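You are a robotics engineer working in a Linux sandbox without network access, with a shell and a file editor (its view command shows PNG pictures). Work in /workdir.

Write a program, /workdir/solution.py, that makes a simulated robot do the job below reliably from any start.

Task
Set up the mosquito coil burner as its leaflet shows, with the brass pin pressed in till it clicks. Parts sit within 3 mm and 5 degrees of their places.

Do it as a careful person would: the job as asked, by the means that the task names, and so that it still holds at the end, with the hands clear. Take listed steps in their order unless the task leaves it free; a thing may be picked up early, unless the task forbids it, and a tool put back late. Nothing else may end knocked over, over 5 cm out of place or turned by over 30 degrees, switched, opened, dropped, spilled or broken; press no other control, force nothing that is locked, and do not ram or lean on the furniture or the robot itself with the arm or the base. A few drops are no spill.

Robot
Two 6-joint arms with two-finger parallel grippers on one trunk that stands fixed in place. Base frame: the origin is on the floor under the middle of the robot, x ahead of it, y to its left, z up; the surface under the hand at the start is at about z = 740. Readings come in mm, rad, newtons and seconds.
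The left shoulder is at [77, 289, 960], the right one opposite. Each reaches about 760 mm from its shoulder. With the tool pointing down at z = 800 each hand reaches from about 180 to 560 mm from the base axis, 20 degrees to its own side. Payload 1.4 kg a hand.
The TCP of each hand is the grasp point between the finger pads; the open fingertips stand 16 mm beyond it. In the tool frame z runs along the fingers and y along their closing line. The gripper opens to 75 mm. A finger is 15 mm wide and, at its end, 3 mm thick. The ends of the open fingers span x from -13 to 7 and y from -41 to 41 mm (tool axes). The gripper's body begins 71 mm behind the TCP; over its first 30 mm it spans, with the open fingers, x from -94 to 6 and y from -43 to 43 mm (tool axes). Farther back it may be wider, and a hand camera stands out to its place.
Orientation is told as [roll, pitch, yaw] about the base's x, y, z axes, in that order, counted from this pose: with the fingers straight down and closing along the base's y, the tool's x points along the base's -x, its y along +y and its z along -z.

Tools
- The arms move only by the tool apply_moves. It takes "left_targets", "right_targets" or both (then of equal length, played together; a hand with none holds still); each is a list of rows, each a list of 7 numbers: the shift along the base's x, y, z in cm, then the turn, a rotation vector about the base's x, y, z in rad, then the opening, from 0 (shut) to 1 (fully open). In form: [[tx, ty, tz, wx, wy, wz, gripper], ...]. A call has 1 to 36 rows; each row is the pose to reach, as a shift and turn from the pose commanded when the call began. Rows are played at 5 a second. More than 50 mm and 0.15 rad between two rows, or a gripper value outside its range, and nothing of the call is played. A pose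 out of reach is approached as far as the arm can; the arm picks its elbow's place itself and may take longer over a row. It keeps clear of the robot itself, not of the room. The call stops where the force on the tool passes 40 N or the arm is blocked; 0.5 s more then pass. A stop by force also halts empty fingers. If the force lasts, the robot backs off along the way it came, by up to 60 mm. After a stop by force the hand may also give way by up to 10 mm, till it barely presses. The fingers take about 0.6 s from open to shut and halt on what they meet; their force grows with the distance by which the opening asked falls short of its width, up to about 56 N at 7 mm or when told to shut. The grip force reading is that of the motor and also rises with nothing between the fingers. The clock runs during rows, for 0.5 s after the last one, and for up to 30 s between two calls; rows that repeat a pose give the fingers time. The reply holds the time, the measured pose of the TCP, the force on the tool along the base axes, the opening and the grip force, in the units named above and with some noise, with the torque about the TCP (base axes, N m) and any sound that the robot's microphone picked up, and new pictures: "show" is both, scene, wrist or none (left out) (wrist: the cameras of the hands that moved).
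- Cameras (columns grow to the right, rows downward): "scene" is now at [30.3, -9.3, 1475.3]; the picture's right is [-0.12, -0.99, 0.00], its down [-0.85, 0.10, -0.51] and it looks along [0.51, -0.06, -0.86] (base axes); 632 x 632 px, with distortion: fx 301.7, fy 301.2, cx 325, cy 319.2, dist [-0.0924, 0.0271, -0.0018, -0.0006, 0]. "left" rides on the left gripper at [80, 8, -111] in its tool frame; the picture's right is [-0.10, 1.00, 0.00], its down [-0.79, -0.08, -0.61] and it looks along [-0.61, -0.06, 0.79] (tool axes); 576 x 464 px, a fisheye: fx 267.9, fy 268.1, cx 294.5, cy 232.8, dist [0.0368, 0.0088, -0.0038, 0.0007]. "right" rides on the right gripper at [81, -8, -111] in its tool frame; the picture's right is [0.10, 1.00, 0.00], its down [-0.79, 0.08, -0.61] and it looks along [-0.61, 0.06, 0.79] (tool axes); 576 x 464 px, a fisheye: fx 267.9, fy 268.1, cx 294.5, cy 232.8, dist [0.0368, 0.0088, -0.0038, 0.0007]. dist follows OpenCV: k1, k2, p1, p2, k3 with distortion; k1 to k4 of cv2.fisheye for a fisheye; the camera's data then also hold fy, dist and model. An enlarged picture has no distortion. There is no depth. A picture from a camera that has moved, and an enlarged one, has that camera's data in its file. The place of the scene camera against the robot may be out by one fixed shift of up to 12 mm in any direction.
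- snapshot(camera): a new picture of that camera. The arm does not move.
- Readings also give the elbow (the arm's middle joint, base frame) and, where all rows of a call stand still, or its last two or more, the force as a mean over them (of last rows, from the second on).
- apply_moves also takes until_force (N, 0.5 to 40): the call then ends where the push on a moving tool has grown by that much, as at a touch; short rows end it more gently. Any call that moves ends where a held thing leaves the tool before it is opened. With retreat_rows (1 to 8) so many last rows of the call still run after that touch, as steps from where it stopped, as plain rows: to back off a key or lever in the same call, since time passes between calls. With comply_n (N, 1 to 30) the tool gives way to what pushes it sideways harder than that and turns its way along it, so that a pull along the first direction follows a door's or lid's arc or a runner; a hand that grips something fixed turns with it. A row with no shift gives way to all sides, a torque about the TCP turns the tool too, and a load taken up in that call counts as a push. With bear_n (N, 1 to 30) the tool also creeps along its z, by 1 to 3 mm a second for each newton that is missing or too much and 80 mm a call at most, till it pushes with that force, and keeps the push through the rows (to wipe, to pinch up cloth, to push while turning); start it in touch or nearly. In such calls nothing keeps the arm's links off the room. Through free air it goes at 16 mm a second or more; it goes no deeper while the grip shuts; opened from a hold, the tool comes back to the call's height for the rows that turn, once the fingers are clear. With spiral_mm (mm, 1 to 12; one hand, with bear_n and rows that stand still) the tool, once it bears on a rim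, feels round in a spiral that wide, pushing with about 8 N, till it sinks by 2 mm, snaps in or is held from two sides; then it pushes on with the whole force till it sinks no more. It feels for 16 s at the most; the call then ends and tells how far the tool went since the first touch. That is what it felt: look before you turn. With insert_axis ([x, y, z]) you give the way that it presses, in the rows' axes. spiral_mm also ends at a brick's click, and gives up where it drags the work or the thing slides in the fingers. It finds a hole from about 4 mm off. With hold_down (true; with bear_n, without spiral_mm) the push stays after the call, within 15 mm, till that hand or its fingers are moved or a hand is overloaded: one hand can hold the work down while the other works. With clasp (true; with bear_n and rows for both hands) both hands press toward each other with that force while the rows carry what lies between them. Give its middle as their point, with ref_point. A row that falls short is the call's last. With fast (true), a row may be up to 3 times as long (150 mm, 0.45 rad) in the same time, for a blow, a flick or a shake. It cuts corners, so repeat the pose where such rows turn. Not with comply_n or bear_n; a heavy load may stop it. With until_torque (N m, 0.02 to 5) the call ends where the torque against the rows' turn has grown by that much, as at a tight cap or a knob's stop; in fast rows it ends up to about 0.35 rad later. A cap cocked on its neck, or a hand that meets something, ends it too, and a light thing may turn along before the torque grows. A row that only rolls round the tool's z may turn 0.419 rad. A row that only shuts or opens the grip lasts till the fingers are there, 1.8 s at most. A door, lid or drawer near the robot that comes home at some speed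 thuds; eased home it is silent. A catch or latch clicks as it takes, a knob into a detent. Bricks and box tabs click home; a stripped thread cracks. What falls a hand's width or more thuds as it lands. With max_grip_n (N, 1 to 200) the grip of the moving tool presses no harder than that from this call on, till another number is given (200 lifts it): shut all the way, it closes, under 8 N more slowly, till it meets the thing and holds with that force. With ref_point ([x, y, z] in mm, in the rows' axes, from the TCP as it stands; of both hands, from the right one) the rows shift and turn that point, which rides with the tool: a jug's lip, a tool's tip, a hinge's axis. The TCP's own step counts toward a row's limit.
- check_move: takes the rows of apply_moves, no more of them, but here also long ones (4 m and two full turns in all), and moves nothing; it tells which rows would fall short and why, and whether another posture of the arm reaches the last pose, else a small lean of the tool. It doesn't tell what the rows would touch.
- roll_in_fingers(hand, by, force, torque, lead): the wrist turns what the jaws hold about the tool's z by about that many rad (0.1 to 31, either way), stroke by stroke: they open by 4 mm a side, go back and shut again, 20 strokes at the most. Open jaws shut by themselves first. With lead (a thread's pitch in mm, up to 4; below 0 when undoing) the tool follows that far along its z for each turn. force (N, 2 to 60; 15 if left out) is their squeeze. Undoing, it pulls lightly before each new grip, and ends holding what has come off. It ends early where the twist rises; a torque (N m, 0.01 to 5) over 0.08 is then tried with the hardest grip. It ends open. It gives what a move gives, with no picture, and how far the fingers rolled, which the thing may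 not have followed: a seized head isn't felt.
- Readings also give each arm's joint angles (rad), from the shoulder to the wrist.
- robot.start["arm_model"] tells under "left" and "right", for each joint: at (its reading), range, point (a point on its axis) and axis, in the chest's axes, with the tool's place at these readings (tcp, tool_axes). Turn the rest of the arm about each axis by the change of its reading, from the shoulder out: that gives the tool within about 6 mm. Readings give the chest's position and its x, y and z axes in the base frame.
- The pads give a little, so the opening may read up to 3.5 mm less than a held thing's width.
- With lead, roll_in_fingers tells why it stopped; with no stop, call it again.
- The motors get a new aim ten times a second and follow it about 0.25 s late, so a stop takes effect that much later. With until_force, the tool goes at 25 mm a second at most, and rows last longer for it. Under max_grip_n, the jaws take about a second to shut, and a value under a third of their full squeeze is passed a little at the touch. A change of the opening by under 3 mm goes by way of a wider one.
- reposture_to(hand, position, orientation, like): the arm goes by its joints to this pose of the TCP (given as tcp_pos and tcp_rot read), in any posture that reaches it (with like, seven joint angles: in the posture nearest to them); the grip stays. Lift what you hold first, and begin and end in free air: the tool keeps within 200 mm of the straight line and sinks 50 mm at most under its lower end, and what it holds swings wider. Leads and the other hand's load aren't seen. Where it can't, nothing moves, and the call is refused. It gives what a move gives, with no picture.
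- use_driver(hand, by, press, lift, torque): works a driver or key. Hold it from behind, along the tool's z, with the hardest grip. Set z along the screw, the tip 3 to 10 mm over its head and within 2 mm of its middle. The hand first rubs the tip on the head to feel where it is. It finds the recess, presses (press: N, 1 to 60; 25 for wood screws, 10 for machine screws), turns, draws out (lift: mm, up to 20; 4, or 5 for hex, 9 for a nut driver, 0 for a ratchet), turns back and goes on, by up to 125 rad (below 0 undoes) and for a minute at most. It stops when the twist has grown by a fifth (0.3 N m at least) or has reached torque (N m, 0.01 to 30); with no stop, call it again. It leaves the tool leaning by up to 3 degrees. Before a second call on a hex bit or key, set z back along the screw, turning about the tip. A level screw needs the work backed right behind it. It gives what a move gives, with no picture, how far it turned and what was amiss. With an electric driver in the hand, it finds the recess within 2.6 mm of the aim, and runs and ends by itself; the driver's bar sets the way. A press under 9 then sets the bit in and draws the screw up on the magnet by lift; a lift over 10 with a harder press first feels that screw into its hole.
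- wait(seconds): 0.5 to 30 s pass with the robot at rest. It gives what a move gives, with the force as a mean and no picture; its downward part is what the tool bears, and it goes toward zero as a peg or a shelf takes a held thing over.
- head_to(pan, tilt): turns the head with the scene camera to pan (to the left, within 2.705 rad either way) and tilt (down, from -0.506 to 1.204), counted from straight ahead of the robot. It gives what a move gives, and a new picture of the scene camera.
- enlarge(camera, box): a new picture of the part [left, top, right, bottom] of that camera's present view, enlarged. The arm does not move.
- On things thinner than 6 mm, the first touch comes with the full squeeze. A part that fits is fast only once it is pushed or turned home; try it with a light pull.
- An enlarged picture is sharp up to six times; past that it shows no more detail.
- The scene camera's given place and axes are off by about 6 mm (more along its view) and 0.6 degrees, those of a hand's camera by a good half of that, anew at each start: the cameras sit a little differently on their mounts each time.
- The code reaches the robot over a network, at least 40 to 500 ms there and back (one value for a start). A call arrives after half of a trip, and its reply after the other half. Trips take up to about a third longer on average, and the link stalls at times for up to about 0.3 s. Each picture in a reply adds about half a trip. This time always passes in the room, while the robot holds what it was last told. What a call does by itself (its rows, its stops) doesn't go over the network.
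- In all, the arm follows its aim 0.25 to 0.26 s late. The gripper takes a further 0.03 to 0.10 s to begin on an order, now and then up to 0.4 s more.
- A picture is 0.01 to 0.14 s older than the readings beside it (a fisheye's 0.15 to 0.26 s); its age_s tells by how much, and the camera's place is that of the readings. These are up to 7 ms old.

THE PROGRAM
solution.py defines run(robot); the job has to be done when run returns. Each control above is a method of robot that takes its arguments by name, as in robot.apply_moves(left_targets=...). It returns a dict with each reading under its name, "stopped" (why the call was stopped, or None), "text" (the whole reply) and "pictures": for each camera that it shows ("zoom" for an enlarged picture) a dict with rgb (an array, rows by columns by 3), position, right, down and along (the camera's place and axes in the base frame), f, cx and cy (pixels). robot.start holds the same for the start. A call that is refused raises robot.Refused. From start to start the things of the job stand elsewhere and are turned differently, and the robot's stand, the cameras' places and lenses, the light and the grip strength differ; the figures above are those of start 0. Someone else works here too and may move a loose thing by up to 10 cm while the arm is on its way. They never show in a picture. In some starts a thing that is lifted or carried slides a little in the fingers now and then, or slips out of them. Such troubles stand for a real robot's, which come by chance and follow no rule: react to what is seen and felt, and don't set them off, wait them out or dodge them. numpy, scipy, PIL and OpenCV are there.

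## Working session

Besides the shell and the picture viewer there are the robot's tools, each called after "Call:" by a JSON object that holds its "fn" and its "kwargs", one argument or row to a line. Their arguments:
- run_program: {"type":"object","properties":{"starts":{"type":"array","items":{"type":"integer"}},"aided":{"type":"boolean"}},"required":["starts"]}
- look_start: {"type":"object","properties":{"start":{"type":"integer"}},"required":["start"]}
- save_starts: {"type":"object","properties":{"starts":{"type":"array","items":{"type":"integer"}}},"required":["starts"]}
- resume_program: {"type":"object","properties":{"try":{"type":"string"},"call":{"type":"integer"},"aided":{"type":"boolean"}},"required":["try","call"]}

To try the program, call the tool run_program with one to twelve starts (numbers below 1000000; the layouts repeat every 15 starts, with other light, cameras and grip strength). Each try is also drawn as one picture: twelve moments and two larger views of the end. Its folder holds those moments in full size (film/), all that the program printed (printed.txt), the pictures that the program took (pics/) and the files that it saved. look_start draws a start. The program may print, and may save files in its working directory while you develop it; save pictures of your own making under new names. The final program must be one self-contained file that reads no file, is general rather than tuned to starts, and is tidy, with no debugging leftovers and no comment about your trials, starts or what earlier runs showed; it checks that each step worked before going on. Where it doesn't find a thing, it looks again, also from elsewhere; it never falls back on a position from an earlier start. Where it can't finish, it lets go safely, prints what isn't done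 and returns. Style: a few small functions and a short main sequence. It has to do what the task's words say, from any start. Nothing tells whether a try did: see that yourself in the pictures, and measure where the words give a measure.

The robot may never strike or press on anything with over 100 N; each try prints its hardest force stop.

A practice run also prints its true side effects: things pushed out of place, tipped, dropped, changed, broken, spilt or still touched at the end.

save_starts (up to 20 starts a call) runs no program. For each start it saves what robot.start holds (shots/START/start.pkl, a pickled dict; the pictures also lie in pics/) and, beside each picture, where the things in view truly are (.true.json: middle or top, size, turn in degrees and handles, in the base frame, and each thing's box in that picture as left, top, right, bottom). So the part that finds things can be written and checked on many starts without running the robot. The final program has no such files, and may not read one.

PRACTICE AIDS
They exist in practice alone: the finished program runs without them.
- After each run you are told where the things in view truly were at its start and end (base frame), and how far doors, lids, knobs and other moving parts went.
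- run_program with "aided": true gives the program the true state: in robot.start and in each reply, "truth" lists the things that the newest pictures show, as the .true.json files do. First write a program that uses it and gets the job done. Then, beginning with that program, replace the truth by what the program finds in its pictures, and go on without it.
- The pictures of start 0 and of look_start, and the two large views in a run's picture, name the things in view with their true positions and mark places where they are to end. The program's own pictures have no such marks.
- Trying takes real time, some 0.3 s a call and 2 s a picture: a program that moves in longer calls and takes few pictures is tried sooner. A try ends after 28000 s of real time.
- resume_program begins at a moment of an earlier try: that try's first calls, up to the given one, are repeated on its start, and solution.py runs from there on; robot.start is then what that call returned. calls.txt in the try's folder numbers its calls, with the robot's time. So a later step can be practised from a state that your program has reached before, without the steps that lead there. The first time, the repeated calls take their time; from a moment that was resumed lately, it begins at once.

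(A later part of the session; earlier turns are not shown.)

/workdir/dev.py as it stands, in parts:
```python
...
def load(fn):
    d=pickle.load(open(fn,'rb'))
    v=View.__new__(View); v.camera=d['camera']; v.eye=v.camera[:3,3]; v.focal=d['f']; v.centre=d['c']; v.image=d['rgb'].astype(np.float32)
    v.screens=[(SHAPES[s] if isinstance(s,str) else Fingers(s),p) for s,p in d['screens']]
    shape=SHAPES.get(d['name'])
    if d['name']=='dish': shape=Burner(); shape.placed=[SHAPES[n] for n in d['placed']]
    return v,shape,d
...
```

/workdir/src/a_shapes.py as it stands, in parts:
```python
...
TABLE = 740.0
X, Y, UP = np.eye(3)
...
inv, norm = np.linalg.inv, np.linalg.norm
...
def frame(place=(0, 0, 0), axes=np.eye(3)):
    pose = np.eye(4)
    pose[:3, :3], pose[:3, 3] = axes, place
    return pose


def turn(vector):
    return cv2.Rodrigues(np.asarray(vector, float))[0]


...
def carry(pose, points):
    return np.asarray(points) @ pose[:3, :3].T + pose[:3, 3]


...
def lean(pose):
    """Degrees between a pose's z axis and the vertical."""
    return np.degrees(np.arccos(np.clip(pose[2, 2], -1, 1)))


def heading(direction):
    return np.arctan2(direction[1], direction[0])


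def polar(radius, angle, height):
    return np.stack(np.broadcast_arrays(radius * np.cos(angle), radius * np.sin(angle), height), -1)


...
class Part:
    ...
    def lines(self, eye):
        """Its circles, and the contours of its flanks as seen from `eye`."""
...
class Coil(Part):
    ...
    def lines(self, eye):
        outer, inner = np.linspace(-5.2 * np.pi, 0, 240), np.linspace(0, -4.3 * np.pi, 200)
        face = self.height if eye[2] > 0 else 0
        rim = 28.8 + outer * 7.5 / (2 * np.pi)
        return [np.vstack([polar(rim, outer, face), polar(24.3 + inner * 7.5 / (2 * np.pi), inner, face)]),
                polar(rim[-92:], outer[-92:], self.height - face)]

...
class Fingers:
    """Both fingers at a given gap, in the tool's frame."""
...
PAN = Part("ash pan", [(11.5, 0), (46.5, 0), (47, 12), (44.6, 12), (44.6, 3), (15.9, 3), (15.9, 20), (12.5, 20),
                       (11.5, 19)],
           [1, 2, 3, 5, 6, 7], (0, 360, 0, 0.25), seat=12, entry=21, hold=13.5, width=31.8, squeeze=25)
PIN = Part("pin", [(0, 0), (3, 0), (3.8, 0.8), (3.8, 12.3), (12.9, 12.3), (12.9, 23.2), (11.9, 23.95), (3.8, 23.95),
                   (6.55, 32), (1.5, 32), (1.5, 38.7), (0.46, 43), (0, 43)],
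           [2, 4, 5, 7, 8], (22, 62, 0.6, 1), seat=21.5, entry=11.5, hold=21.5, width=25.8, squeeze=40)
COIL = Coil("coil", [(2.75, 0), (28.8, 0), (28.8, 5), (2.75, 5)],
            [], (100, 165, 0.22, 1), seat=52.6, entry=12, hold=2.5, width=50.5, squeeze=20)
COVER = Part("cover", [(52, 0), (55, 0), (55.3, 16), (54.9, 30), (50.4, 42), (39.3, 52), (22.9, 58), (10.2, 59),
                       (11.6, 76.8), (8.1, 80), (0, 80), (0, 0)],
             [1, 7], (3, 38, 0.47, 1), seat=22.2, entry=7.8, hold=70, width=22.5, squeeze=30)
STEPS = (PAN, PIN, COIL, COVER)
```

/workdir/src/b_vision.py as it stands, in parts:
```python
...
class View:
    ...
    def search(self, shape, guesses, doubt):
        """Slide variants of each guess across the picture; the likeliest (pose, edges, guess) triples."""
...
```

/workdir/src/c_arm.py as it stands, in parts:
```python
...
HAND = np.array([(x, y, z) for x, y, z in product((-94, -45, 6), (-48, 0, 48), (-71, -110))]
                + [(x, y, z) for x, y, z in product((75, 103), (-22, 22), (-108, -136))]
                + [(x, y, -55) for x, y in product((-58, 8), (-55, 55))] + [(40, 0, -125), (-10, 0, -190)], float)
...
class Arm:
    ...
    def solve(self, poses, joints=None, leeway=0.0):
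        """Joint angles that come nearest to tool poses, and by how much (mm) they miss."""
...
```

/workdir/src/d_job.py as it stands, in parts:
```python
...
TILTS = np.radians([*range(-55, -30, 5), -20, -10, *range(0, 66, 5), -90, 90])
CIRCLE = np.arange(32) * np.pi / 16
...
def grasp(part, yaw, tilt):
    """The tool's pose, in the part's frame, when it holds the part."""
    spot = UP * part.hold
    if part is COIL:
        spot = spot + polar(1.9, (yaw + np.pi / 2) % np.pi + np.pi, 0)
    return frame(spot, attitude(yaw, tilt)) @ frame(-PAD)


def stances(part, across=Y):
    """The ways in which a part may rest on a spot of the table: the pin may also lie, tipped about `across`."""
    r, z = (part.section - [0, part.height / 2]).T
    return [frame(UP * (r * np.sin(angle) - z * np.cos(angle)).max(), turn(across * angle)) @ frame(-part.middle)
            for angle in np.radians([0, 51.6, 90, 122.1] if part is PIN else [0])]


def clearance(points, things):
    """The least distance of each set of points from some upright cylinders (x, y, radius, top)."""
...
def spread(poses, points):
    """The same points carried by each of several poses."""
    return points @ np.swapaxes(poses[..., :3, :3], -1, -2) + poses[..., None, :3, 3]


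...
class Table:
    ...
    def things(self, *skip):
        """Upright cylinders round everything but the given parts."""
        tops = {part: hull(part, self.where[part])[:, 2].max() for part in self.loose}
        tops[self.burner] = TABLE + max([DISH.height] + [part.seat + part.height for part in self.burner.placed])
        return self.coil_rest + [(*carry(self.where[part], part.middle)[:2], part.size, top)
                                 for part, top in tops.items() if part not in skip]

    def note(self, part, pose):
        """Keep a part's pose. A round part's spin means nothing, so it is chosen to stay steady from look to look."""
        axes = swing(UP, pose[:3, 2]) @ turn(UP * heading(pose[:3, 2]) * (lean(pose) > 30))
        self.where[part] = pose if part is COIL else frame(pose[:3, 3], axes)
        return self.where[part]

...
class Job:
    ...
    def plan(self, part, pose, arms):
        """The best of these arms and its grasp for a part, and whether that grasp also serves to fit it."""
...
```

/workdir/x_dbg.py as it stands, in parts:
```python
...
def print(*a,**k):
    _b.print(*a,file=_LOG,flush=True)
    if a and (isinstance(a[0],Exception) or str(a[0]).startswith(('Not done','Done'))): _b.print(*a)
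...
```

View /workdir/tmp/m.jpg

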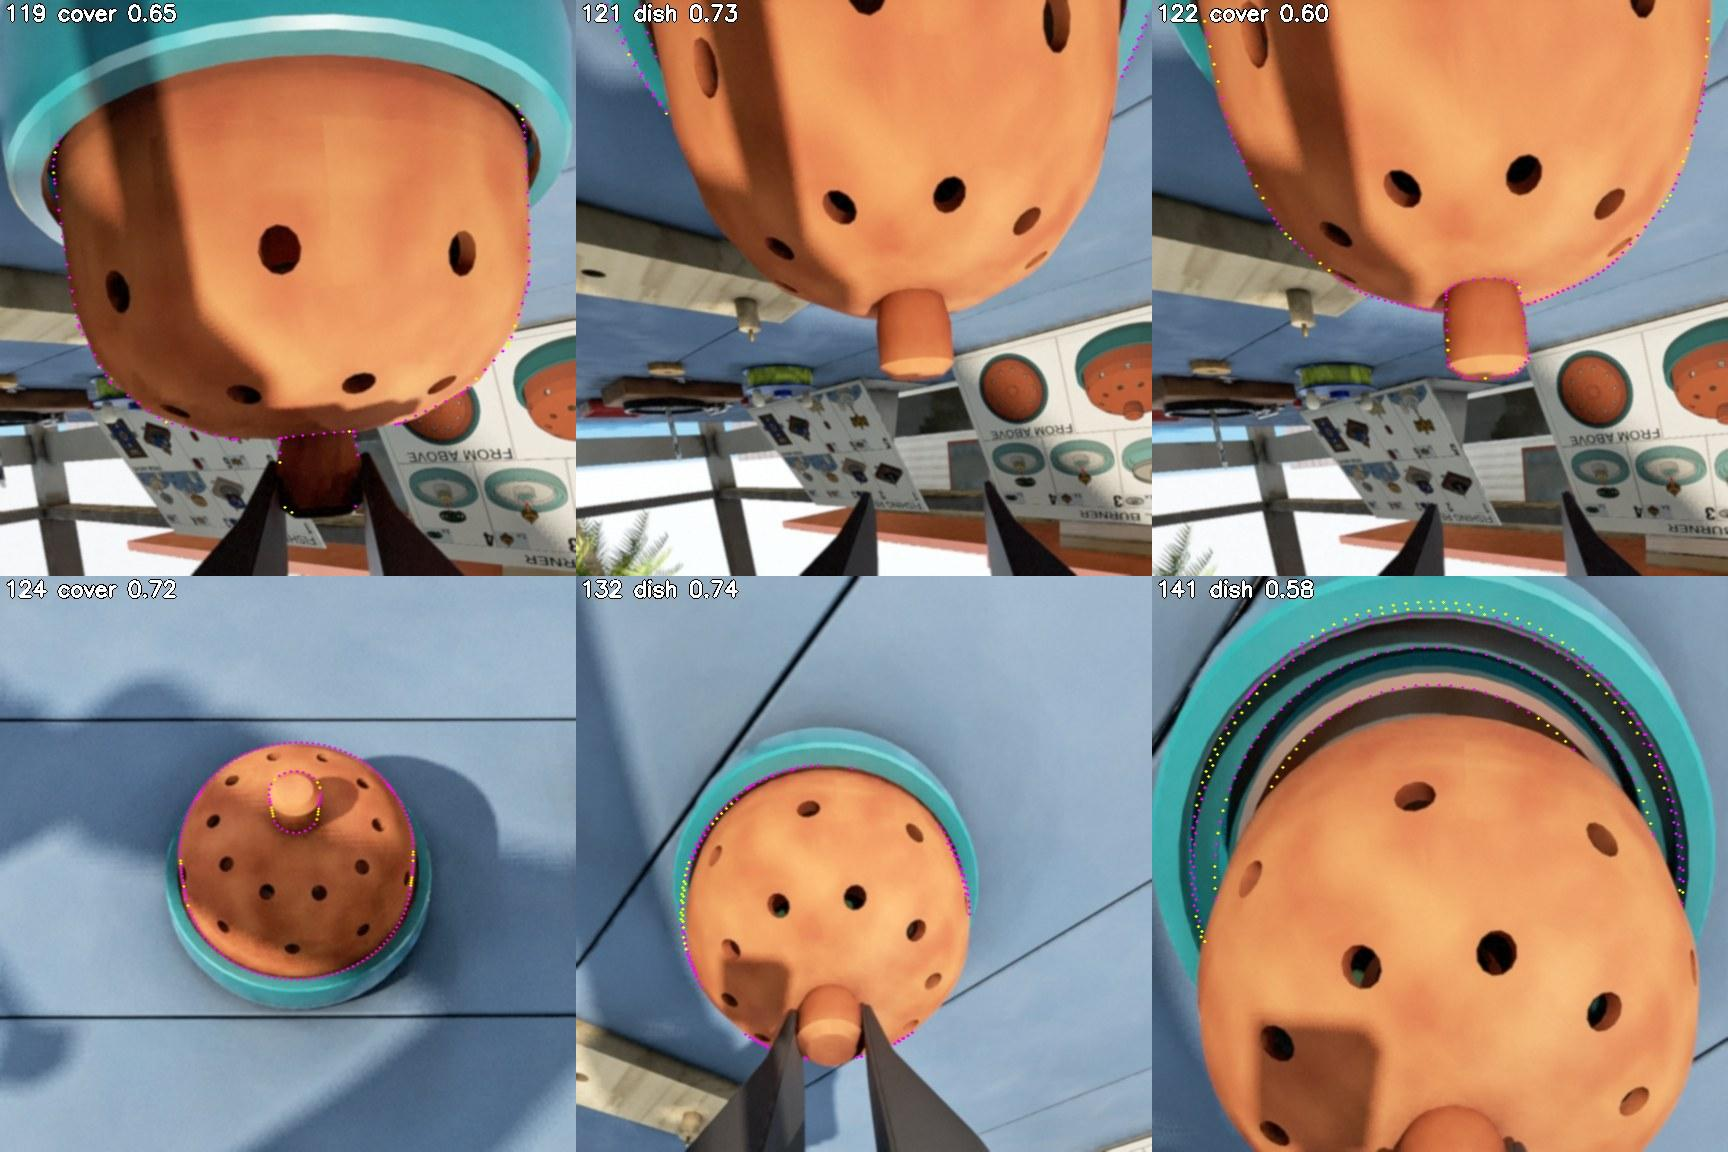

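```bash
cd /workdir; python3 - <<'E'
import glob,re
for d in sorted(glob.glob('runs/02[2-9]_*')+glob.glob('runs/03*')):
    try: L=open(d+'/log.txt').read().splitlines()
    except: continue
    tilt=None;out=[]
    for i,l in enumerate(L):
        m=re.search(r'plan .* tilt (-?\d+)',l)
        if m: tilt=m.group(1)
        if l.startswith('check'): part=l.split("'")[3]; ds=re.search(r'dish (\S+)',L[i+1]).group(1)
        if 'CHECK' in l and part=='cover': print(d,part,'tilt',tilt,'dish',ds,l)
E
python3 - <<'E'
import glob,re,numpy as np
for d in sorted(glob.glob('/workdir/runs/*')):
    try: L=open(d+'/log.txt').read().splitlines()
    except: continue
    prev={};
    insurvey=False
    for l in L:
        if l.startswith('survey'): insurvey=True;best={}
        elif insurvey and l.startswith('      #'):
            m=re.match(r'\s+#\d+ (.+?) (\d\.\d+) at \[(.*?)\] lean (\S+)',l)
            n,s,p,le=m.group(1),float(m.group(2)),np.array(m.group(3).split(),float),float(m.group(4))
            if s>best.get(n,(0,))[0]: best[n]=(s,p,le)
        elif insurvey:
            insurvey=False
            for n,(s,p,le) in best.items():
                if n in prev and np.linalg.norm((p-prev[n])[:2])>35: print(d[-14:],n,prev[n].round(),'->',p.round(),'lean',le,'score',s)
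                prev[n]=p
E
```

```text
runs/026_start17 cover tilt 25 dish 0.76   CHECK [-0.68  0.3  -2.6 ] 1.9 0.67
runs/028_start19 cover tilt 35 dish 0.73   CHECK [ 0.53 -0.34 -1.75] 0.3 0.56
runs/028_start20 cover tilt 50 dish 0.82   CHECK [ 0.14 -0.83 -0.65] 0.7 0.54
runs/028_start21 cover tilt 50 dish 0.79   CHECK [ 1.9   1.09 -1.06] 1.4 0.69
runs/028_start23 cover tilt 35 dish 0.76   CHECK [ 1.14 -1.88 -1.6 ] 0.9 0.54
runs/028_start24 cover tilt 20 dish 0.75   CHECK [ 1.26 -0.9  -2.13] 1.0 0.68
runs/031_start25 cover tilt 50 dish 0.76   CHECK [ 0.8   0.42 -1.18] 1.3 0.56
runs/031_start27 cover tilt 25 dish 0.75   CHECK [ 1.73 -0.34 -2.23] 1.1 0.54
runs/031_start29 cover tilt 65 dish 0.81   CHECK [ 3.29  3.26 -0.42] 2.0 0.55
runs/031_start29 cover tilt 35 dish 0.70   CHECK [ 2.29 -0.36 -1.57] 1.1 0.7
runs/031_start37 cover tilt 20 dish 0.79   CHECK [ 1.75 -0.49 -2.66] 1.0 0.55
runs/031_start43 cover tilt 60 dish 0.73   CHECK [ 3.45 -3.43 -1.81] 2.9 0.6
runs/031_start43 cover tilt 15 dish 0.77   CHECK [ 1.12 -0.84 -2.33] 1.4 0.67
uns/024_start0 pin [ 321. -152.  729.] -> [ 390. -232.  704.] lean 2.5 score 0.67
uns/025_start0 pin [ 388. -239.  766.] -> [343. -38. 742.] lean 50.2 score 0.91
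uns/025_start0 pin [343. -38. 742.] -> [ 521. -108.  759.] lean 0.8 score 0.9
ns/026_start15 pin [ 304. -155.  729.] -> [331. -87. 734.] lean 50.1 score 0.87
ns/026_start16 cover [594.  70. 732.] -> [447. 256. 732.] lean 1.5 score 0.78
ns/026_start16 cover [447. 256. 732.] -> [330. 255. 733.] lean 0.9 score 0.8
ns/026_start17 cover [582. 156. 728.] -> [392. -38. 746.] lean 3.8 score 0.67
ns/026_start17 dish [385. -38. 743.] -> [759. -42. 743.] lean 13.5 score 0.6
ns/026_start17 cover [392. -38. 746.] -> [379.  50. 768.] lean 7.9 score 0.66
ns/026_start17 cover [379.  50. 768.] -> [791. -42. 735.] lean 9.6 score 0.65
ns/026_start18 pin [ 634. -188.  730.] -> [ 652. -290.  750.] lean 50.5 score 0.85
ns/026_start18 pin [ 652. -290.  750.] -> [346.  78. 743.] lean 49.9 score 0.91
ns/028_start20 ash pan [606. 227. 742.] -> [527. 276. 743.] lean 0.4 score 0.82
ns/028_start22 dish [441.  72. 740.] -> [378. 101. 740.] lean 0.1 score 0.84
ns/028_start22 ash pan [644.  28. 740.] -> [484. 162. 740.] lean 0.2 score 0.82
ns/028_start22 coil [ 484. -119.  773.] -> [356.  82. 780.] lean 17.0 score 0.75
ns/028_start23 cover [655. 255. 733.] -> [650. 200. 733.] lean 0.4 score 0.84
ns/030_start26 ash pan [393. 210. 738.] -> [339. 175. 738.] lean 0.6 score 0.89
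ns/030_start28 ash pan [501. 223. 739.] -> [558. 236. 739.] lean 0.4 score 0.86
ns/031_start27 pin [ 445. -133.  722.] -> [ 370. -119.  749.] lean 88.6 score 0.87
ns/031_start29 ash pan [516. 253. 740.] -> [613. 230. 739.] lean 0.2 score 0.85
ns/031_start29 cover [707.   7. 734.] -> [497.  23. 775.] lean 0.6 score 0.73
ns/031_start37 ash pan [641.  44. 741.] -> [564.  40. 741.] lean 0.6 score 0.85
ns/031_start37 dish [445.  75. 740.] -> [430. 137. 741.] lean 0.6 score 0.88
ns/031_start39 pin [606.   8. 728.] -> [580. -89. 759.] lean 120.9 score 0.85
ns/031_start43 cover [719.  70. 734.] -> [427.  20. 747.] lean 0.2 score 0.72
ns/031_start43 cover [427.  20. 747.] -> [314. 220. 735.] lean 0.3 score 0.85
ns/031_start43 cover [314. 220. 735.] -> [424. 268. 734.] lean 1.1 score 0.78
```

```bash
cd /workdir; head -120 runs/031_start37/log.txt | sed 's/  */ /g; s/\[ /[/g' | cut -c1-150; cat runs/031_start37/printed.txt | head
```

```text
clear []
 #1 fingers 0.98 at [229.6 503.7 956.5] lean 179.4 moved [3.5 0.4 -4.4] 0.1s
 glide [200. 480. 960.] miss [0. 0.4 0.9] F [0.7 0.5 -0.4] gap 74.9 t 2.5
 #2 fingers 0.94 at [291.5 -419.8 958.8] lean 178.4 moved [2.9 -2.8 0.8] 0.0s
 glide [200. -480. 960.] miss [-0.4 -0.6 0.3] F [-0.2 0.8 0.6] gap 74.9 t 5.1
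FIT ash pan after call 4
survey []
 #3 dish 0.88 at [444.8 75.1 760.9] lean 0.7 moved [-11.2 9.1 15.4] 0.3s
 #4 ash pan 0.83 at [650.4 38.7 741.5] lean 0.5 moved [-9.6 8.7 10.4] 0.3s
 #5 pin 0.89 at [532.5 243.1 732.4] lean 1.0 moved [-7.5 -4.9 12.8] 0.1s
 #6 pin 0.72 at [532.4 243.5 755.2] lean 47.1 moved [9.2 -4.5 27.5] 0.2s
 #7 pin 0.68 at [516.8 236.2 750.6] lean 94.2 moved [-1.7 -11.8 9.5] 0.2s
 #8 pin 0.68 at [522.6 250.3 753.4] lean 122.1 moved [0.8 2.3 0.9] 0.4s
 #9 coil 0.95 at [489.1 -115.9 774.7] lean 0.4 moved [-26.9 4.1 36.1] 0.4s
 #10 cover 0.85 at [522.2 363.3 733.1] lean 0.7 moved [-9.8 -6.7 32. ] 0.2s
 plan left fits True at [652. 39. 740.] lean 0 tilt 45 q [0.35 1.26 0.85 0.29 1.25 -0.33]
 glide [646.8 43.9 825.6] miss [-2.5 1.7 1.8] F [-1.1 -0.3 -0.5] gap 58.1 t 16.8
 #11 ash pan 0.81 at [652.8 37. 731.7] lean 3.3 moved [1.2 -1.8 -8.3] 4.6s
 plan left fits True at [664. 35. 740.] lean 0 tilt 45 q [0.38 1.33 0.72 0.36 1.39 -0.15]
 glide [658.3 39.5 817.6] miss [3.7 -0.7 10.3] F [-2. -0.1 0.5] gap 58.1 t 21.6
 glide [658.3 39.5 805.6] miss [2.7 -0.4 8.5] F [-0.8 -0.1 0. ] gap 58.1 t 22.8
 #12 ash pan 0.77 at [665.5 37.2 739.8] lean 0.7 moved [1.4 1.7 -0.2] 0.8s
pick ['left', 'ash pan']
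 settle [659.5 39.2 790.6] miss [1.6 -0.4 0.5] F [0.9 0.1 -0.9] gap 58.1 t 27.7
 #13 ash pan 0.77 at [665.3 35.4 740.2] lean 0.1 moved [0. 0.3 0.2] 0.2s
 settle [659.3 39.5 772.6] miss [1.6 -0.6 2. ] F [-1.7 0.3 -0.6] gap 58.1 t 32.1
 #14 ash pan 0.79 at [665.6 35.9 739.3] lean 0.1 moved [0.5 0.5 -0.7] 0.2s
 settle [660. 39.9 760.6] miss [-0.4 -0.1 -1. ] F [0.6 -0.4 -0.1] gap 58.1 t 36.9
 #15 ash pan 0.80 at [665.3 35.1 739.9] lean 0.1 moved [-0.6 -0.8 -0.1] 0.2s
 grip (0, 25) force 21.4 F [0.8 -0.5 1.3] gap 31.0 t 40.2
lift ['left']
 settle [659.4 40.4 777.7] miss [-6.8 1.6 -12. ] F [2. -0.7 -1.9] gap 30.4 t 45.3
 #16 ash pan 0.72 at [658.8 37.7 745.8] lean 0.1 moved [0.9 0.5 -0. ] 0.1s
insert ['left', 'ash pan']
hover ['left', 'ash pan']
 !! call 26 apply_moves heard None stopped stopped in row 4 (left hand): the held thing left the tool; the commanded pose is now the measured one
the left arm was stopped: stopped in row 4 (left hand): the held thing left the tool; the commanded pose is now the measured one
clear []
 grip (16.0,) force 0.1 F [1.3 0.2 0.2] gap 15.8 t 50.4
 glide [652.1 42.9 823.1] miss [-3.1 2. -11.4] F [3.1 -1.9 -0.3] gap 15.8 t 51.7
 glide [200. 480. 960.] miss [3.2 -0.4 3.1] F [1.4 0.5 -0.5] gap 15.8 t 58.7
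FIT ash pan after call 30
survey []
 #17 dish 0.88 at [444.7 75.1 740.1] lean 0.7 moved [-11.3 9.1 15.5] 0.3s
 #18 ash pan 0.85 at [641.1 43.7 740.9] lean 0.6 moved [-8.9 7.7 9.9] 0.3s
 #19 pin 0.90 at [531.9 242.9 733. ] lean 1.1 moved [-8.1 -5.1 13.4] 0.1s
 #20 pin 0.71 at [532.7 243.7 754.6] lean 47.1 moved [9.6 -4.3 27. ] 0.2s
 #21 pin 0.67 at [517.8 236.2 749.2] lean 94.4 moved [-0.7 -11.8 8.2] 0.2s
 #22 pin 0.71 at [586.7 269.7 673.7] lean 123.6 moved [64.9 21.7 -78.7] 0.2s
 #23 coil 0.95 at [489. -115.9 774.6] lean 0.4 moved [-27. 4.1 36.1] 0.4s
 #24 cover 0.86 at [521.9 363. 733.4] lean 0.7 moved [-10.1 -7. 32.4] 0.2s
 plan left fits True at [642. 44. 740.] lean 0 tilt 45 q [0.35 1.23 0.92 0.31 1.25 -0.33]
 glide [636.9 48.8 825.6] miss [2. 1.1 5.2] F [-0.2 0.6 0.3] gap 58.1 t 70.0
 #25 ash pan 0.81 at [653.1 38.6 741. ] lean 0.7 moved [11.3 -5.1 1. ] 2.7s
 plan left fits True at [654. 41. 740.] lean 0 tilt 45 q [0.35 1.31 0.76 0.4 1.24 -0.33]
 glide [649.2 45.8 817.6] miss [6.4 -1.3 12.4] F [0.3 -0.6 1.1] gap 58.1 t 74.3
 glide [649.2 45.8 805.6] miss [-2. 0. 0.9] F [1.1 0.1 0.4] gap 58.1 t 75.5
 #26 ash pan 0.81 at [654.7 39.8 740.2] lean 0.0 moved [0.6 -0.9 0.2] 0.6s
pick ['left', 'ash pan']
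 settle [649.8 45. 790.6] miss [-5.1 2.4 -8.9] F [0.6 -0.1 0.2] gap 58.1 t 80.2
 #27 ash pan 0.77 at [655.5 41.4 739.8] lean 0.1 moved [0.7 1.5 -0.2] 0.2s
 settle [650.3 46.7 772.6] miss [1.6 -0.9 2.2] F [-1.6 0.8 0.8] gap 58.1 t 84.5
 #28 ash pan 0.78 at [655.9 41.6 739.6] lean 0.1 moved [0.7 0. -0.4] 0.2s
 settle [651.1 46.6 760.6] miss [-0.6 1. -0.6] F [1.3 0.1 -0.2] gap 58.1 t 89.3
 #29 ash pan 0.81 at [655.9 41.7 740.1] lean 0.0 moved [-0.1 0.2 0.1] 0.2s
 grip (0, 25) force 21.1 F [0.1 0.7 0.7] gap 31.4 t 92.5
lift ['left']
 settle [650. 47.3 777.9] miss [-5.3 1. -9.5] F [-0.8 -0.5 -0.7] gap 30.7 t 97.9
 #30 ash pan 0.74 at [650.4 42.2 748. ] lean 0.8 moved [0.2 -0.8 -0.4] 0.1s
insert ['left', 'ash pan']
hover ['left', 'ash pan']
 glide [644.6 48.3 792.5] miss [-4.6 2.6 -13.3] F [3. -1.5 -2.4] gap 30.7 t 99.3
 !! call 53 apply_moves heard None stopped stopped in row 13 (left hand): the held thing left the tool; the commanded pose is now the measured one
the left arm was stopped: stopped in row 13 (left hand): the held thing left the tool; the commanded pose is now the measured one
clear []
 grip (16.0,) force 0.1 F [-0.4 -0.3 -0.5] gap 15.8 t 104.8
 glide [515.8 50.5 868.3] miss [-3.6 1.7 -6.9] F [-1.2 1.3 -0.8] gap 15.8 t 106.2
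 glide [200. 480. 960.] miss [2.2 -0.3 -0.8] F [0.4 -0.2 0.2] gap 15.8 t 112.1
FIT ash pan after call 57
survey []
 #31 dish 0.88 at [444.9 75.1 739.8] lean 0.7 moved [-1.1 -6.9 15.3] 0.3s
 #32 ash pan 0.85 at [564.4 39.6 741. ] lean 0.6 moved [-19.6 -0.4 9.9] 0.3s
 #33 pin 0.89 at [532.2 243. 732.8] lean 1.1 moved [-7.8 -5. 13.1] 0.1s
 #34 pin 0.72 at [532.9 243.8 754.6] lean 47.2 moved [9.7 -4.2 26.8] 0.2s
 #35 pin 0.67 at [517.5 236.3 749.8] lean 94.4 moved [-1. -11.7 8.6] 0.2s
 #36 pin 0.72 at [586.4 269.6 674.2] lean 123.5 moved [64.7 21.6 -78.4] 0.2s
 #37 coil 0.94 at [489. -115.9 774.8] lean 0.4 moved [-27. 4.1 36.2] 0.4s
 #38 cover 0.84 at [522.1 363.2 733.3] lean 0.7 moved [-9.9 -6.8 32.1] 0.2s
 plan left fits True at [565. 40. 740.] lean 0 tilt 30 q [0.44 1.11 1.06 0.55 1.35 -0.36]
 glide [561.9 43.5 827.2] miss [-1.3 1.9 1.5] F [0.7 -0.2 0.5] gap 57.8 t 123.6
 #39 ash pan 0.80 at [577.6 38.4 741.5] lean 0.2 moved [12.5 -1.3 1.5] 3.1s
 plan left fits True at [578. 38. 740.] lean 0 tilt 30 q [0.43 1.17 0.92 0.62 1.35 -0.36]
 glide [561. 45.2 831.2] miss [-0.7 -0.4 -1. ] F [2.8 -1.7 0. ] gap 57.8 t 127.9
 glide [575. 41.8 831.2] miss [1.2 -2.9 7. ] F [0.2 -0.5 1.2] gap 57.8 t 129.1
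 glide [575. 41.8 807.2] miss [-1.3 -0.9 3.1] F [-0.8 -0.5 -0.4] gap 57.8 t 130.2
 #40 ash pan 0.79 at [579.1 39.1 739.9] lean 0.1 moved [0.8 1.1 -0.1] 0.7s
pick ['left', 'ash pan']
 settle [575.7 42.4 792.2] miss [-1.2 0.7 -3.2] F [-0.1 -0.6 -0.6] gap 57.8 t 135.2
 #41 ash pan 0.77 at [578.2 37.7 740.2] lean 0.1 moved [-0.8 -1. 0.2] 0.2s
 settle [575. 41.7 774.2] miss [-1.2 -0.1 -1.1] F [-0.9 0.7 0.2] gap 57.8 t 139.6
 #42 ash pan 0.78 at [578.2 37.3 739.3] lean 0.1 moved [-0.1 -0.7 -0.7] 0.2s
 settle [575.1 41.1 762.2] miss [0.6 -0. 0. ] F [0. -0.5 -1. ] gap 57.8 t 144.3
 #43 ash pan 0.79 at [578.3 37.9 740.5] lean 0.1 moved [-0.1 0.6 0.5] 0.2s
 grip (0, 25) force 24.8 F [-1.6 0.3 -0.1] gap 30.4 t 147.5
lift ['left']
 settle [576.1 41. 781.3] miss [-4.1 1.7 -6.2] F [-0.6 -0.2 -1.1] gap 30.4 t 152.9
 #44 ash pan 0.72 at [574.7 39.4 751.5] lean 1.1 moved [1.3 -0.6 -0.2] 0.1s
insert ['left', 'ash pan']
hover ['left', 'ash pan']
 !! call 80 apply_moves heard None stopped stopped in row 5 (left hand): the held thing left the tool; the commanded pose is now the measured one
the left arm was stopped: stopped in row 5 (left hand): the held thing left the tool; the commanded pose is now the measured one
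clear []
 grip (16.0,) force 0.0 F [-0.2 0. 0.1] gap 15.8 t 157.9
 glide [571.8 42.7 831. ] miss [-2.5 1. -9.6] F [0.2 0.2 0.5] gap 15.8 t 159.1
 glide [200. 480. 960.] miss [0.9 1.4 -0.4] F [-0.3 1.1 -0.2] gap 15.8 t 165.6
FIT ash pan after call 84
survey []
 #45 dish 0.88 at [429.5 136.6 740.7] lean 0.6 moved [-12.5 6.6 16. ] 0.3s
 #46 ash pan 0.85 at [558.5 45.7 740.3] lean 0.6 moved [-7.5 7.7 9.8] 0.3s
 #47 pin 0.89 at [532.1 242.9 732.3] lean 1.0 moved [-7.9 -5.1 13.3] 0.1s
the left arm was stopped: stopped in row 4 (left hand): the held thing left the tool; the commanded pose is now the measured one
the left arm was stopped: stopped in row 13 (left hand): the held thing left the tool; the commanded pose is now the measured one
the left arm was stopped: stopped in row 5 (left hand): the held thing left the tool; the commanded pose is now the measured one
Done: the burner is set up.
```

```bash
cd /workdir; python3 - <<'E'
import glob,re
n=0;g=0
for d in sorted(glob.glob('runs/*')):
    try: L=open(d+'/log.txt').read().splitlines()
    except: continue
    part=None;step=None;tg=None
    if any('pick' in l for l in L): n+=1
    for i,l in enumerate(L):
        if l.startswith('FIT'): part=l
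        if re.match(r'(pick|lift|insert|hover|press|release|set_down)',l): step=l
        m=re.search(r'grip \(0.* t (\S+)',l)
        if m: tg=m.group(1); g+=1
        if '!!' in l and 'left the tool' in l or 'shifted' in l and not l.startswith(' '):
            t=[re.search(r' t (\S+)',k).group(1) for k in L[i:i+8] if re.search(r' t (\S+)',k)]
            print(d,part,step,'grip t',tg,'next t',t[:1],l[:90])
print(n,g)
E
```

```text
runs/026_start18 FIT pin after call 42 insert ['right', 'pin'] grip t 138.9 next t ['150.5']   !! call 63 apply_moves heard None stopped stopped in row 5 (right hand): the held thing 
runs/028_start19 FIT ash pan after call 4 lift ['left'] grip t 35.1 next t ['41.0']   !! call 21 apply_moves heard None stopped stopped in row 15 (left hand): the held thing 
runs/028_start19 FIT ash pan after call 25 insert ['left', 'ash pan'] grip t 84.4 next t ['95.3']   !! call 48 apply_moves heard None stopped stopped in row 7 (left hand): the held thing l
runs/028_start22 FIT ash pan after call 23 pick ['left', 'ash pan'] grip t None next t ['112.8']   !! call 41 apply_moves heard None stopped stopped in row 1 (left hand): the held thing l
runs/031_start29 FIT cover after call 166 hover ['right', 'cover'] grip t 376.9 next t ['388.3']   !! call 192 apply_moves heard None stopped stopped in row 7 (right hand): the held thing
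runs/031_start37 FIT ash pan after call 4 hover ['left', 'ash pan'] grip t 40.2 next t ['50.4']   !! call 26 apply_moves heard None stopped stopped in row 4 (left hand): the held thing l
runs/031_start37 FIT ash pan after call 30 hover ['left', 'ash pan'] grip t 92.5 next t ['104.8']   !! call 53 apply_moves heard None stopped stopped in row 13 (left hand): the held thing 
runs/031_start37 FIT ash pan after call 57 hover ['left', 'ash pan'] grip t 147.5 next t ['157.9']   !! call 80 apply_moves heard None stopped stopped in row 5 (left hand): the held thing l
27 112
```

```bash
cd /workdir; cat t17.py; cat dev.py; ls runs/031_start39 | grep state; cat ed.py
```

```text
from dev import *
import json,time,sys
N={'burner dish':'dish','ash pan':PAN,'coil pin':PIN,'mosquito coil':COIL,'burner cover':COVER}
np.set_printoptions(precision=2)
for s in range(15):
    class R: start=pickle.load(open(f'shots/{s}/start.pkl','rb'))
    J=Job(R); T=J.table; tr={}
    for f in glob.glob(f'shots/{s}/pics/*.true.json'):
        d=json.load(open(f)); d=d if isinstance(d,list) else d.get('things',d)
        for t in d: tr[t['name']]=t
    if not all(n in tr for n in N): print(s,'missing',[n for n in N if n not in tr]); continue
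    for n,p in N.items():
        p=T.burner if p=='dish' else p; t=tr[n]
        T.where[p]=frame(t['centre'][:2]+[775.5 if p is COIL else 740],turn(UP*np.radians(t['yaw']-90)) if p is COIL else np.eye(3))
    pose=T.where[COIL]; T.coil_rest=[(*carry(pose, X * x)[:2], radius, TABLE + top) for x, radius, top in ((0, 10, 43), (0, 45, 18), (70, 50, 18))]
    out=[]
    for k,p in enumerate(STEPS):
        T.done=k; T.burner.placed=STEPS[:k]; o=f'{p.name[-4:]}'
        for off in (0,25):
            pose=frame(X*off)@T.where[p]
            try:
                t0=time.time();arm,hold,fits=J.plan(p,pose,J.arms if off==0 else [arm]); q=arm.solve(pose@hold)[0]
                o+=f" {arm.name[0]}{np.degrees(np.arctan2(np.hypot(*hold[:2,2]),-hold[2,2])):.0f}/{q[2]:.2f}{'' if fits else '!'}"
            except Trouble as e: o+=' NONE'
        out.append(o.ljust(27))
    print(s,*out,round(time.time()-t0,1))
import glob,os
import numpy as np, cv2
def source(): return ''.join(open(f).read() for f in sorted(glob.glob('/workdir/src/*.py')))
exec(compile(source(),'core','exec'))
def overlay(v,items,k=1,size=None,text=''):
    im=np.clip(v.image,0,255).astype(np.uint8); im=(255*(im/255.)**.75).astype(np.uint8)
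    if k!=1: im=cv2.resize(im,None,fx=k,fy=k,interpolation=cv2.INTER_CUBIC)
    for shape,pose in items:
        P,D=v.outline(shape,pose,shape.size/25)
        if len(P)==0: continue
        uv,n=v.trace(pose,P,D); d,w=v.nearest_edges(uv,n,1.5)
        for u,g in zip(uv,w>.3): cv2.circle(im,tuple((((u+.5)*k-.5)*16).round().astype(int)),14,(255,0,255) if g else (255,255,0),-1,cv2.LINE_AA,4)
    if size: im=cv2.resize(im,(size,size),interpolation=cv2.INTER_AREA)
    cv2.putText(im,text,(4,16),0,.5,(0,0,0),3);cv2.putText(im,text,(4,16),0,.5,(255,255,255),1)
    return im
def sheet(ims,cols,fn):
    from PIL import Image
    ims=list(ims)
    while len(ims)%cols: ims.append(ims[0]*0)
    Image.fromarray(np.vstack([np.hstack(ims[i:i+cols]) for i in range(0,len(ims),cols)])).save(fn)
NAMES={'burner dish':DISH,'ash pan':PAN,'coil pin':PIN,'mosquito coil':COIL,'burner cover':COVER}
def tool(r,h): return frame(r[h+'_tcp_pos'],Rotation.from_euler('xyz',r[h+'_tcp_rot']).as_matrix()@FINGERS_DOWN)
import pickle
SHAPES={p.name:p for p in (DISH,)+STEPS}
def load(fn):
    d=pickle.load(open(fn,'rb'))
    v=View.__new__(View); v.camera=d['camera']; v.eye=v.camera[:3,3]; v.focal=d['f']; v.centre=d['c']; v.image=d['rgb'].astype(np.float32)
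    v.screens=[(SHAPES[s] if isinstance(s,str) else Fingers(s),p) for s,p in d['screens']]
    shape=SHAPES.get(d['name'])
    if d['name']=='dish': shape=Burner(); shape.placed=[SHAPES[n] for n in d['placed']]
    return v,shape,d
np.set_printoptions(precision=2,suppress=True,linewidth=170)
state104.pkl
state110.pkl
state116.pkl
state122.pkl
state4.pkl
state51.pkl
state62.pkl
state68.pkl
state74.pkl
state80.pkl
state86.pkl
state92.pkl
state98.pkl
def edit(p,*pairs):
    s=open(p).read()
    for a,b in pairs:
        if isinstance(a,tuple):
            i=s.index(a[0]); j=s.index(a[1],i) if a[1] else len(s); s=s[:i]+b+s[j:]
        else:
            assert a in s,a
            s=s.replace(a,b)
    open(p,'w').write(s)
```

View /workdir/runs/031_start39/film.png

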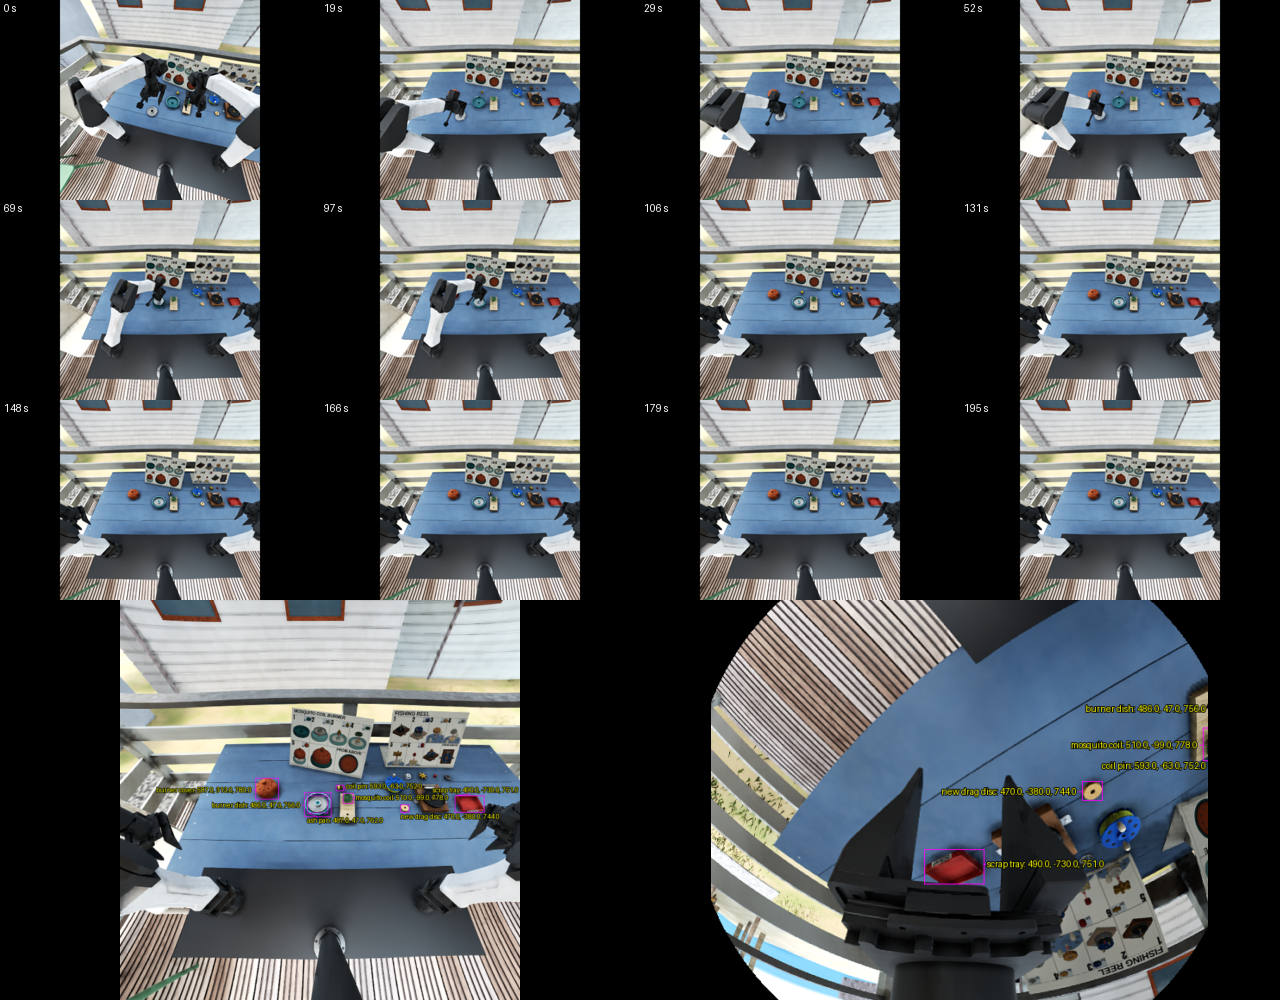

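```bash
cd /workdir; cat >> dev.py <<'E'
def job_from(fn):
    st=pickle.load(open(fn,'rb'))
    class R: start=st['start']
    J=Job(R); T=J.table; by={p.name:p for p in STEPS}; by['dish']=T.burner
    for a,d in zip(J.arms,st['arms']): a.__dict__.update(d)
    T.burner.placed=tuple(by[n] for n in st['placed']); T.done=st['done']; T.where={by[n]:v for n,v in st['where'].items()}; T.coil_rest=st['rest']
    return J
E
cat > t18.py <<'E'
from dev import *
J=job_from('runs/031_start39/state122.pkl'); T=J.table
pose=T.where[PIN]; print(pose); things=T.things(PIN); print(np.array(things)); part=PIN
print(J.arms[0].limits)
for arm in J.arms:
  for tilt in TILTS:
    start = heading(pose[2, :2])
    yaws=start+CIRCLE
    tools = pose @ np.array([grasp(part, yaw, tilt) for yaw in yaws])
    ok=(abs(tools[:,2,1])<.45)&(tools[:,2,2]<-.2)
    if not ok.any(): continue
    tools=tools[ok]
    joints,miss=arm.solve(tools)
    body, fingers = spread(tools, HAND), spread(tools, np.vstack(Fingers(part.width + 22).lines(None)))
    middle=carry(pose,part.middle)
    beside = [thing for thing in things if norm(thing[:2] - middle[:2]) > thing[2] + 10]
    room = np.array([clearance(body, things), body[..., 2].min(-1) - TABLE, clearance(fingers, beside) + 8]).T
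    for t,j,m,r in zip(tools,joints,miss,room):
        if m<15: print(arm.name,round(np.degrees(tilt)),'z',t[:3,2],'yz %.2f'%t[2,1],j,round(m,1),r.round())
E
python3 t18.py
```

```text
[[ -0.11  -0.98   0.17 577.24]
 [ -0.52   0.2    0.83 -88.74]
 [ -0.85   0.    -0.53 763.26]
 [  0.     0.     0.     1.  ]]
[[ 499.84 -107.45   10.    783.  ]
 [ 499.84 -107.45   45.    758.  ]
 [ 429.99 -102.92   50.    758.  ]
 [ 499.87 -107.44   28.91  779.49]
 [ 572.59  304.18   68.25  820.  ]
 [ 474.61   38.03   65.61  773.  ]]
[[-2.53  2.97]
 [-1.49  2.01]
 [ 0.58  2.65]
 [-1.51  1.51]
 [ 0.13  3.01]
 [-2.01  2.01]]
left -55 z [-0.19 -0.9  -0.39] yz 0.00 [ 0.41  1.49  0.58  0.44  0.56 -0.94] 9.8 [  9. -37.  29.]
left -55 z [ 0.13 -0.93 -0.34] yz 0.32 [ 0.44  1.27  1.14 -0.14  0.71 -0.91] 0.0 [  0. -47.  28.]
left -55 z [-0.03 -0.93 -0.38] yz 0.17 [ 0.42  1.45  0.66  0.41  0.6  -1.02] 0.0 [  3. -41.  28.]
left -50 z [-0.19 -0.93 -0.31] yz 0.00 [ 0.39  1.52  0.58  0.36  0.47 -0.89] 8.6 [  8. -50.  29.]
left -50 z [ 0.1  -0.96 -0.26] yz 0.32 [ 0.42  1.3   1.15 -0.25  0.63 -0.86] 0.0 [  0. -59.  28.]
left -50 z [-0.04 -0.95 -0.29] yz 0.17 [ 0.4   1.46  0.71  0.28  0.52 -0.97] 0.0 [  1. -54.  28.]
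left -45 z [-0.2  -0.95 -0.22] yz 0.00 [ 0.38  1.56  0.58  0.25  0.39 -0.82] 7.5 [  8. -62.  29.]
left -45 z [-0.06 -0.98 -0.21] yz 0.17 [ 0.39  1.47  0.76  0.13  0.44 -0.9 ] 0.0 [  3. -66.  28.]
left 50 z [ 0.1  -0.96 -0.26] yz -0.32 [0.35 1.65 0.58 0.1  0.49 2.01] 13.2 [  0. -68.  25.]
left 55 z [ 0.13 -0.93 -0.34] yz -0.32 [0.36 1.64 0.58 0.15 0.52 2.01] 10.8 [  0. -60.  25.]
left 55 z [-0.03 -0.93 -0.38] yz -0.17 [0.36 1.61 0.58 0.26 0.55 2.01] 12.2 [  3. -51.  25.]
left 60 z [ 0.15 -0.9  -0.41] yz -0.32 [0.36 1.57 0.69 0.14 0.58 2.01] 9.1 [  0. -50.  25.]
left 60 z [-0.01 -0.89 -0.45] yz -0.17 [0.36 1.59 0.58 0.32 0.59 2.01] 8.9 [  1. -42.  25.]
left 65 z [ 0.18 -0.86 -0.48] yz -0.32 [0.38 1.49 0.8  0.13 0.67 2.01] 7.8 [  0. -41.  25.]
left 65 z [ 0.01 -0.85 -0.53] yz -0.17 [0.37 1.57 0.58 0.37 0.64 2.01] 6.1 [  0. -32.  25.]
left -90 z [ 0.28 -0.56 -0.78] yz 0.32 [ 0.59  1.34  0.67  0.6   1.32 -0.98] 0.0 [13. 41. 22.]
left -90 z [ 0.09 -0.55 -0.83] yz 0.17 [ 0.56  1.38  0.58  0.68  1.22 -1.04] 9.2 [23. 52. 25.]
left 90 z [ 0.28 -0.56 -0.78] yz -0.32 [0.46 1.29 0.96 0.29 1.1  2.01] 4.4 [ 0. 10. 25.]
left 90 z [ 0.09 -0.55 -0.83] yz -0.17 [0.44 1.45 0.58 0.64 1.03 2.01] 2.1 [ 0. 21. 25.]
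left 90 z [-0.11 -0.52 -0.85] yz -0.00 [0.43 1.46 0.58 0.64 1.   2.01] 13.8 [ 6. 30. 26.]
right -90 z [ 0.28 -0.56 -0.78] yz 0.32 [0.54 1.35 0.58 1.13 2.21 2.01] 10.4 [13. 41. 22.]
```

```bash
cd /workdir; cat >> dev.py <<'E'
import json
def job_layout(s):
    N={'burner dish':'dish','ash pan':PAN,'coil pin':PIN,'mosquito coil':COIL,'burner cover':COVER}
    class R: start=pickle.load(open(f'shots/{s}/start.pkl','rb'))
    J=Job(R); T=J.table; tr={}
    for f in glob.glob(f'shots/{s}/pics/*.true.json'):
        d=json.load(open(f)); d=d if isinstance(d,list) else d.get('things',d)
        for t in d: tr[t['name']]=t
    for n,p in N.items():
        p=T.burner if p=='dish' else p; t=tr[n]
        T.where[p]=frame(t['centre'][:2]+[775.5 if p is COIL else 740],turn(UP*np.radians(t['yaw']-90)) if p is COIL else np.eye(3))
    pose=T.where[COIL]; T.coil_rest=[(*carry(pose, X * x)[:2], radius, TABLE + top) for x, radius, top in ((0, 10, 43), (0, 45, 18), (70, 50, 18))]
    return J
E
cat > t19.py <<'E'
import dev,sys,time
from dev import *
rng=np.random.default_rng(1)
if len(sys.argv)>1: dev.TILTS=eval(sys.argv[1])
bad=0;n=0;fit=0;t0=time.time()
for s in range(15):
    J=job_layout(s); T=J.table; T.done=1; T.burner.placed=STEPS[:1]; p0=T.where[PIN][:3,3].copy(); o=''
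    if p0[0]<480: continue
    for k in range(8):
        while 1:
            p=p0+polar(rng.uniform(58,100),rng.uniform(0,7),0)
            if clearance(p[None],T.things(PIN))>25 and p[0]<680: break
        st=stances(PIN)[1+k%3]; pose=frame(p,turn(UP*rng.uniform(0,7)))@st; T.note(PIN,pose); n+=1
        try:
            arm,hold,fits=J.plan(PIN,T.where[PIN],J.arms); fit+=fits
            o+=f" {arm.name[0]}{np.degrees(np.arctan2(np.hypot(*hold[:2,2]),-hold[2,2])):.0f}{'' if fits else '!'}"
        except Trouble: o+=f' NONE({p[0]:.0f},{p[1]:.0f},{lean(pose):.0f},{np.degrees(heading(pose[:3,2])):.0f})'; bad+=1
    print(s,p0[:2],o,flush=True)
print(bad,fit,n,(time.time()-t0)/n)
E
python3 t19.py & python3 t19.py "np.radians([*range(-170,-55,12),*range(-55,-30,5),-20,-10,*range(0,66,5),*range(78,180,12)])" > tmp/o2; wait; cat tmp/o2
```

```text
2 [500.  94.]  l50 r55 NONE(552,44,122,122) l20 r55 NONE(420,88,122,25) r10 l55
3 [ 645. -182.]  r55 r90! NONE(629,-247,122,-37) r90! NONE(632,-97,90,-52) NONE(589,-150,122,127) NONE(672,-99,52,159) NONE(630,-126,90,169)
4 [ 496. -214.]  r10 r45 NONE(469,-305,122,-35) r30 r60 r90! r10 r45
6 [ 505. -199.]  r50 l45 NONE(461,-255,122,30) r55 r55 r90! r20 r60
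7 [530. 237.]  l50 NONE(444,274,90,31) l90! l60 l90! l90! l50 l90!
8 [569.  83.]  l90! NONE(623,129,90,105) NONE(526,-0,122,-37) l55 l45 NONE(618,144,122,89) l55 NONE(650,62,90,-66)
9 [610.  16.]  l90! NONE(669,50,90,26) NONE(662,-45,122,-148) r20 NONE(670,40,90,62) NONE(652,83,122,-72) NONE(651,72,52,18) l55
11 [ 605. -194.]  r90! NONE(604,-285,90,-21) NONE(554,-157,122,38) r50 NONE(659,-150,90,-63) NONE(567,-270,122,14) r55 NONE(678,-184,90,33)
13 [ 596. -258.]  r35 NONE(648,-286,90,25) NONE(651,-231,122,-58) r20 r40 r90! r20 r55
26 34 72 1.4377080930603876
2 [500.  94.]  l50 r55 l98! l20 r55 l114! r10 l55
3 [ 645. -182.]  r55 r98! NONE(629,-247,122,-37) r78! NONE(632,-97,90,-52) r110! NONE(672,-99,52,159) NONE(630,-126,90,169)
4 [ 496. -214.]  r10 r45 r114! r30 r60 r86! r10 r45
6 [ 505. -199.]  r50 l45 r114! r55 r55 r86! r20 r60
7 [530. 237.]  l50 l114! l98! l60 l90! l86! l50 l86!
8 [569.  83.]  l90! l74! r110! l55 l45 l110! l55 NONE(650,62,90,-66)
9 [610.  16.]  l90! NONE(669,50,90,26) NONE(662,-45,122,-148) r20 NONE(670,40,90,62) l158! l78! l55
11 [ 605. -194.]  r90! r114! NONE(554,-157,122,38) r50 NONE(659,-150,90,-63) NONE(567,-270,122,14) r55 NONE(678,-184,90,33)
13 [ 596. -258.]  r35 r114! r146! r20 r40 r86! r20 r55
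12 34 72 2.005926662021213
```

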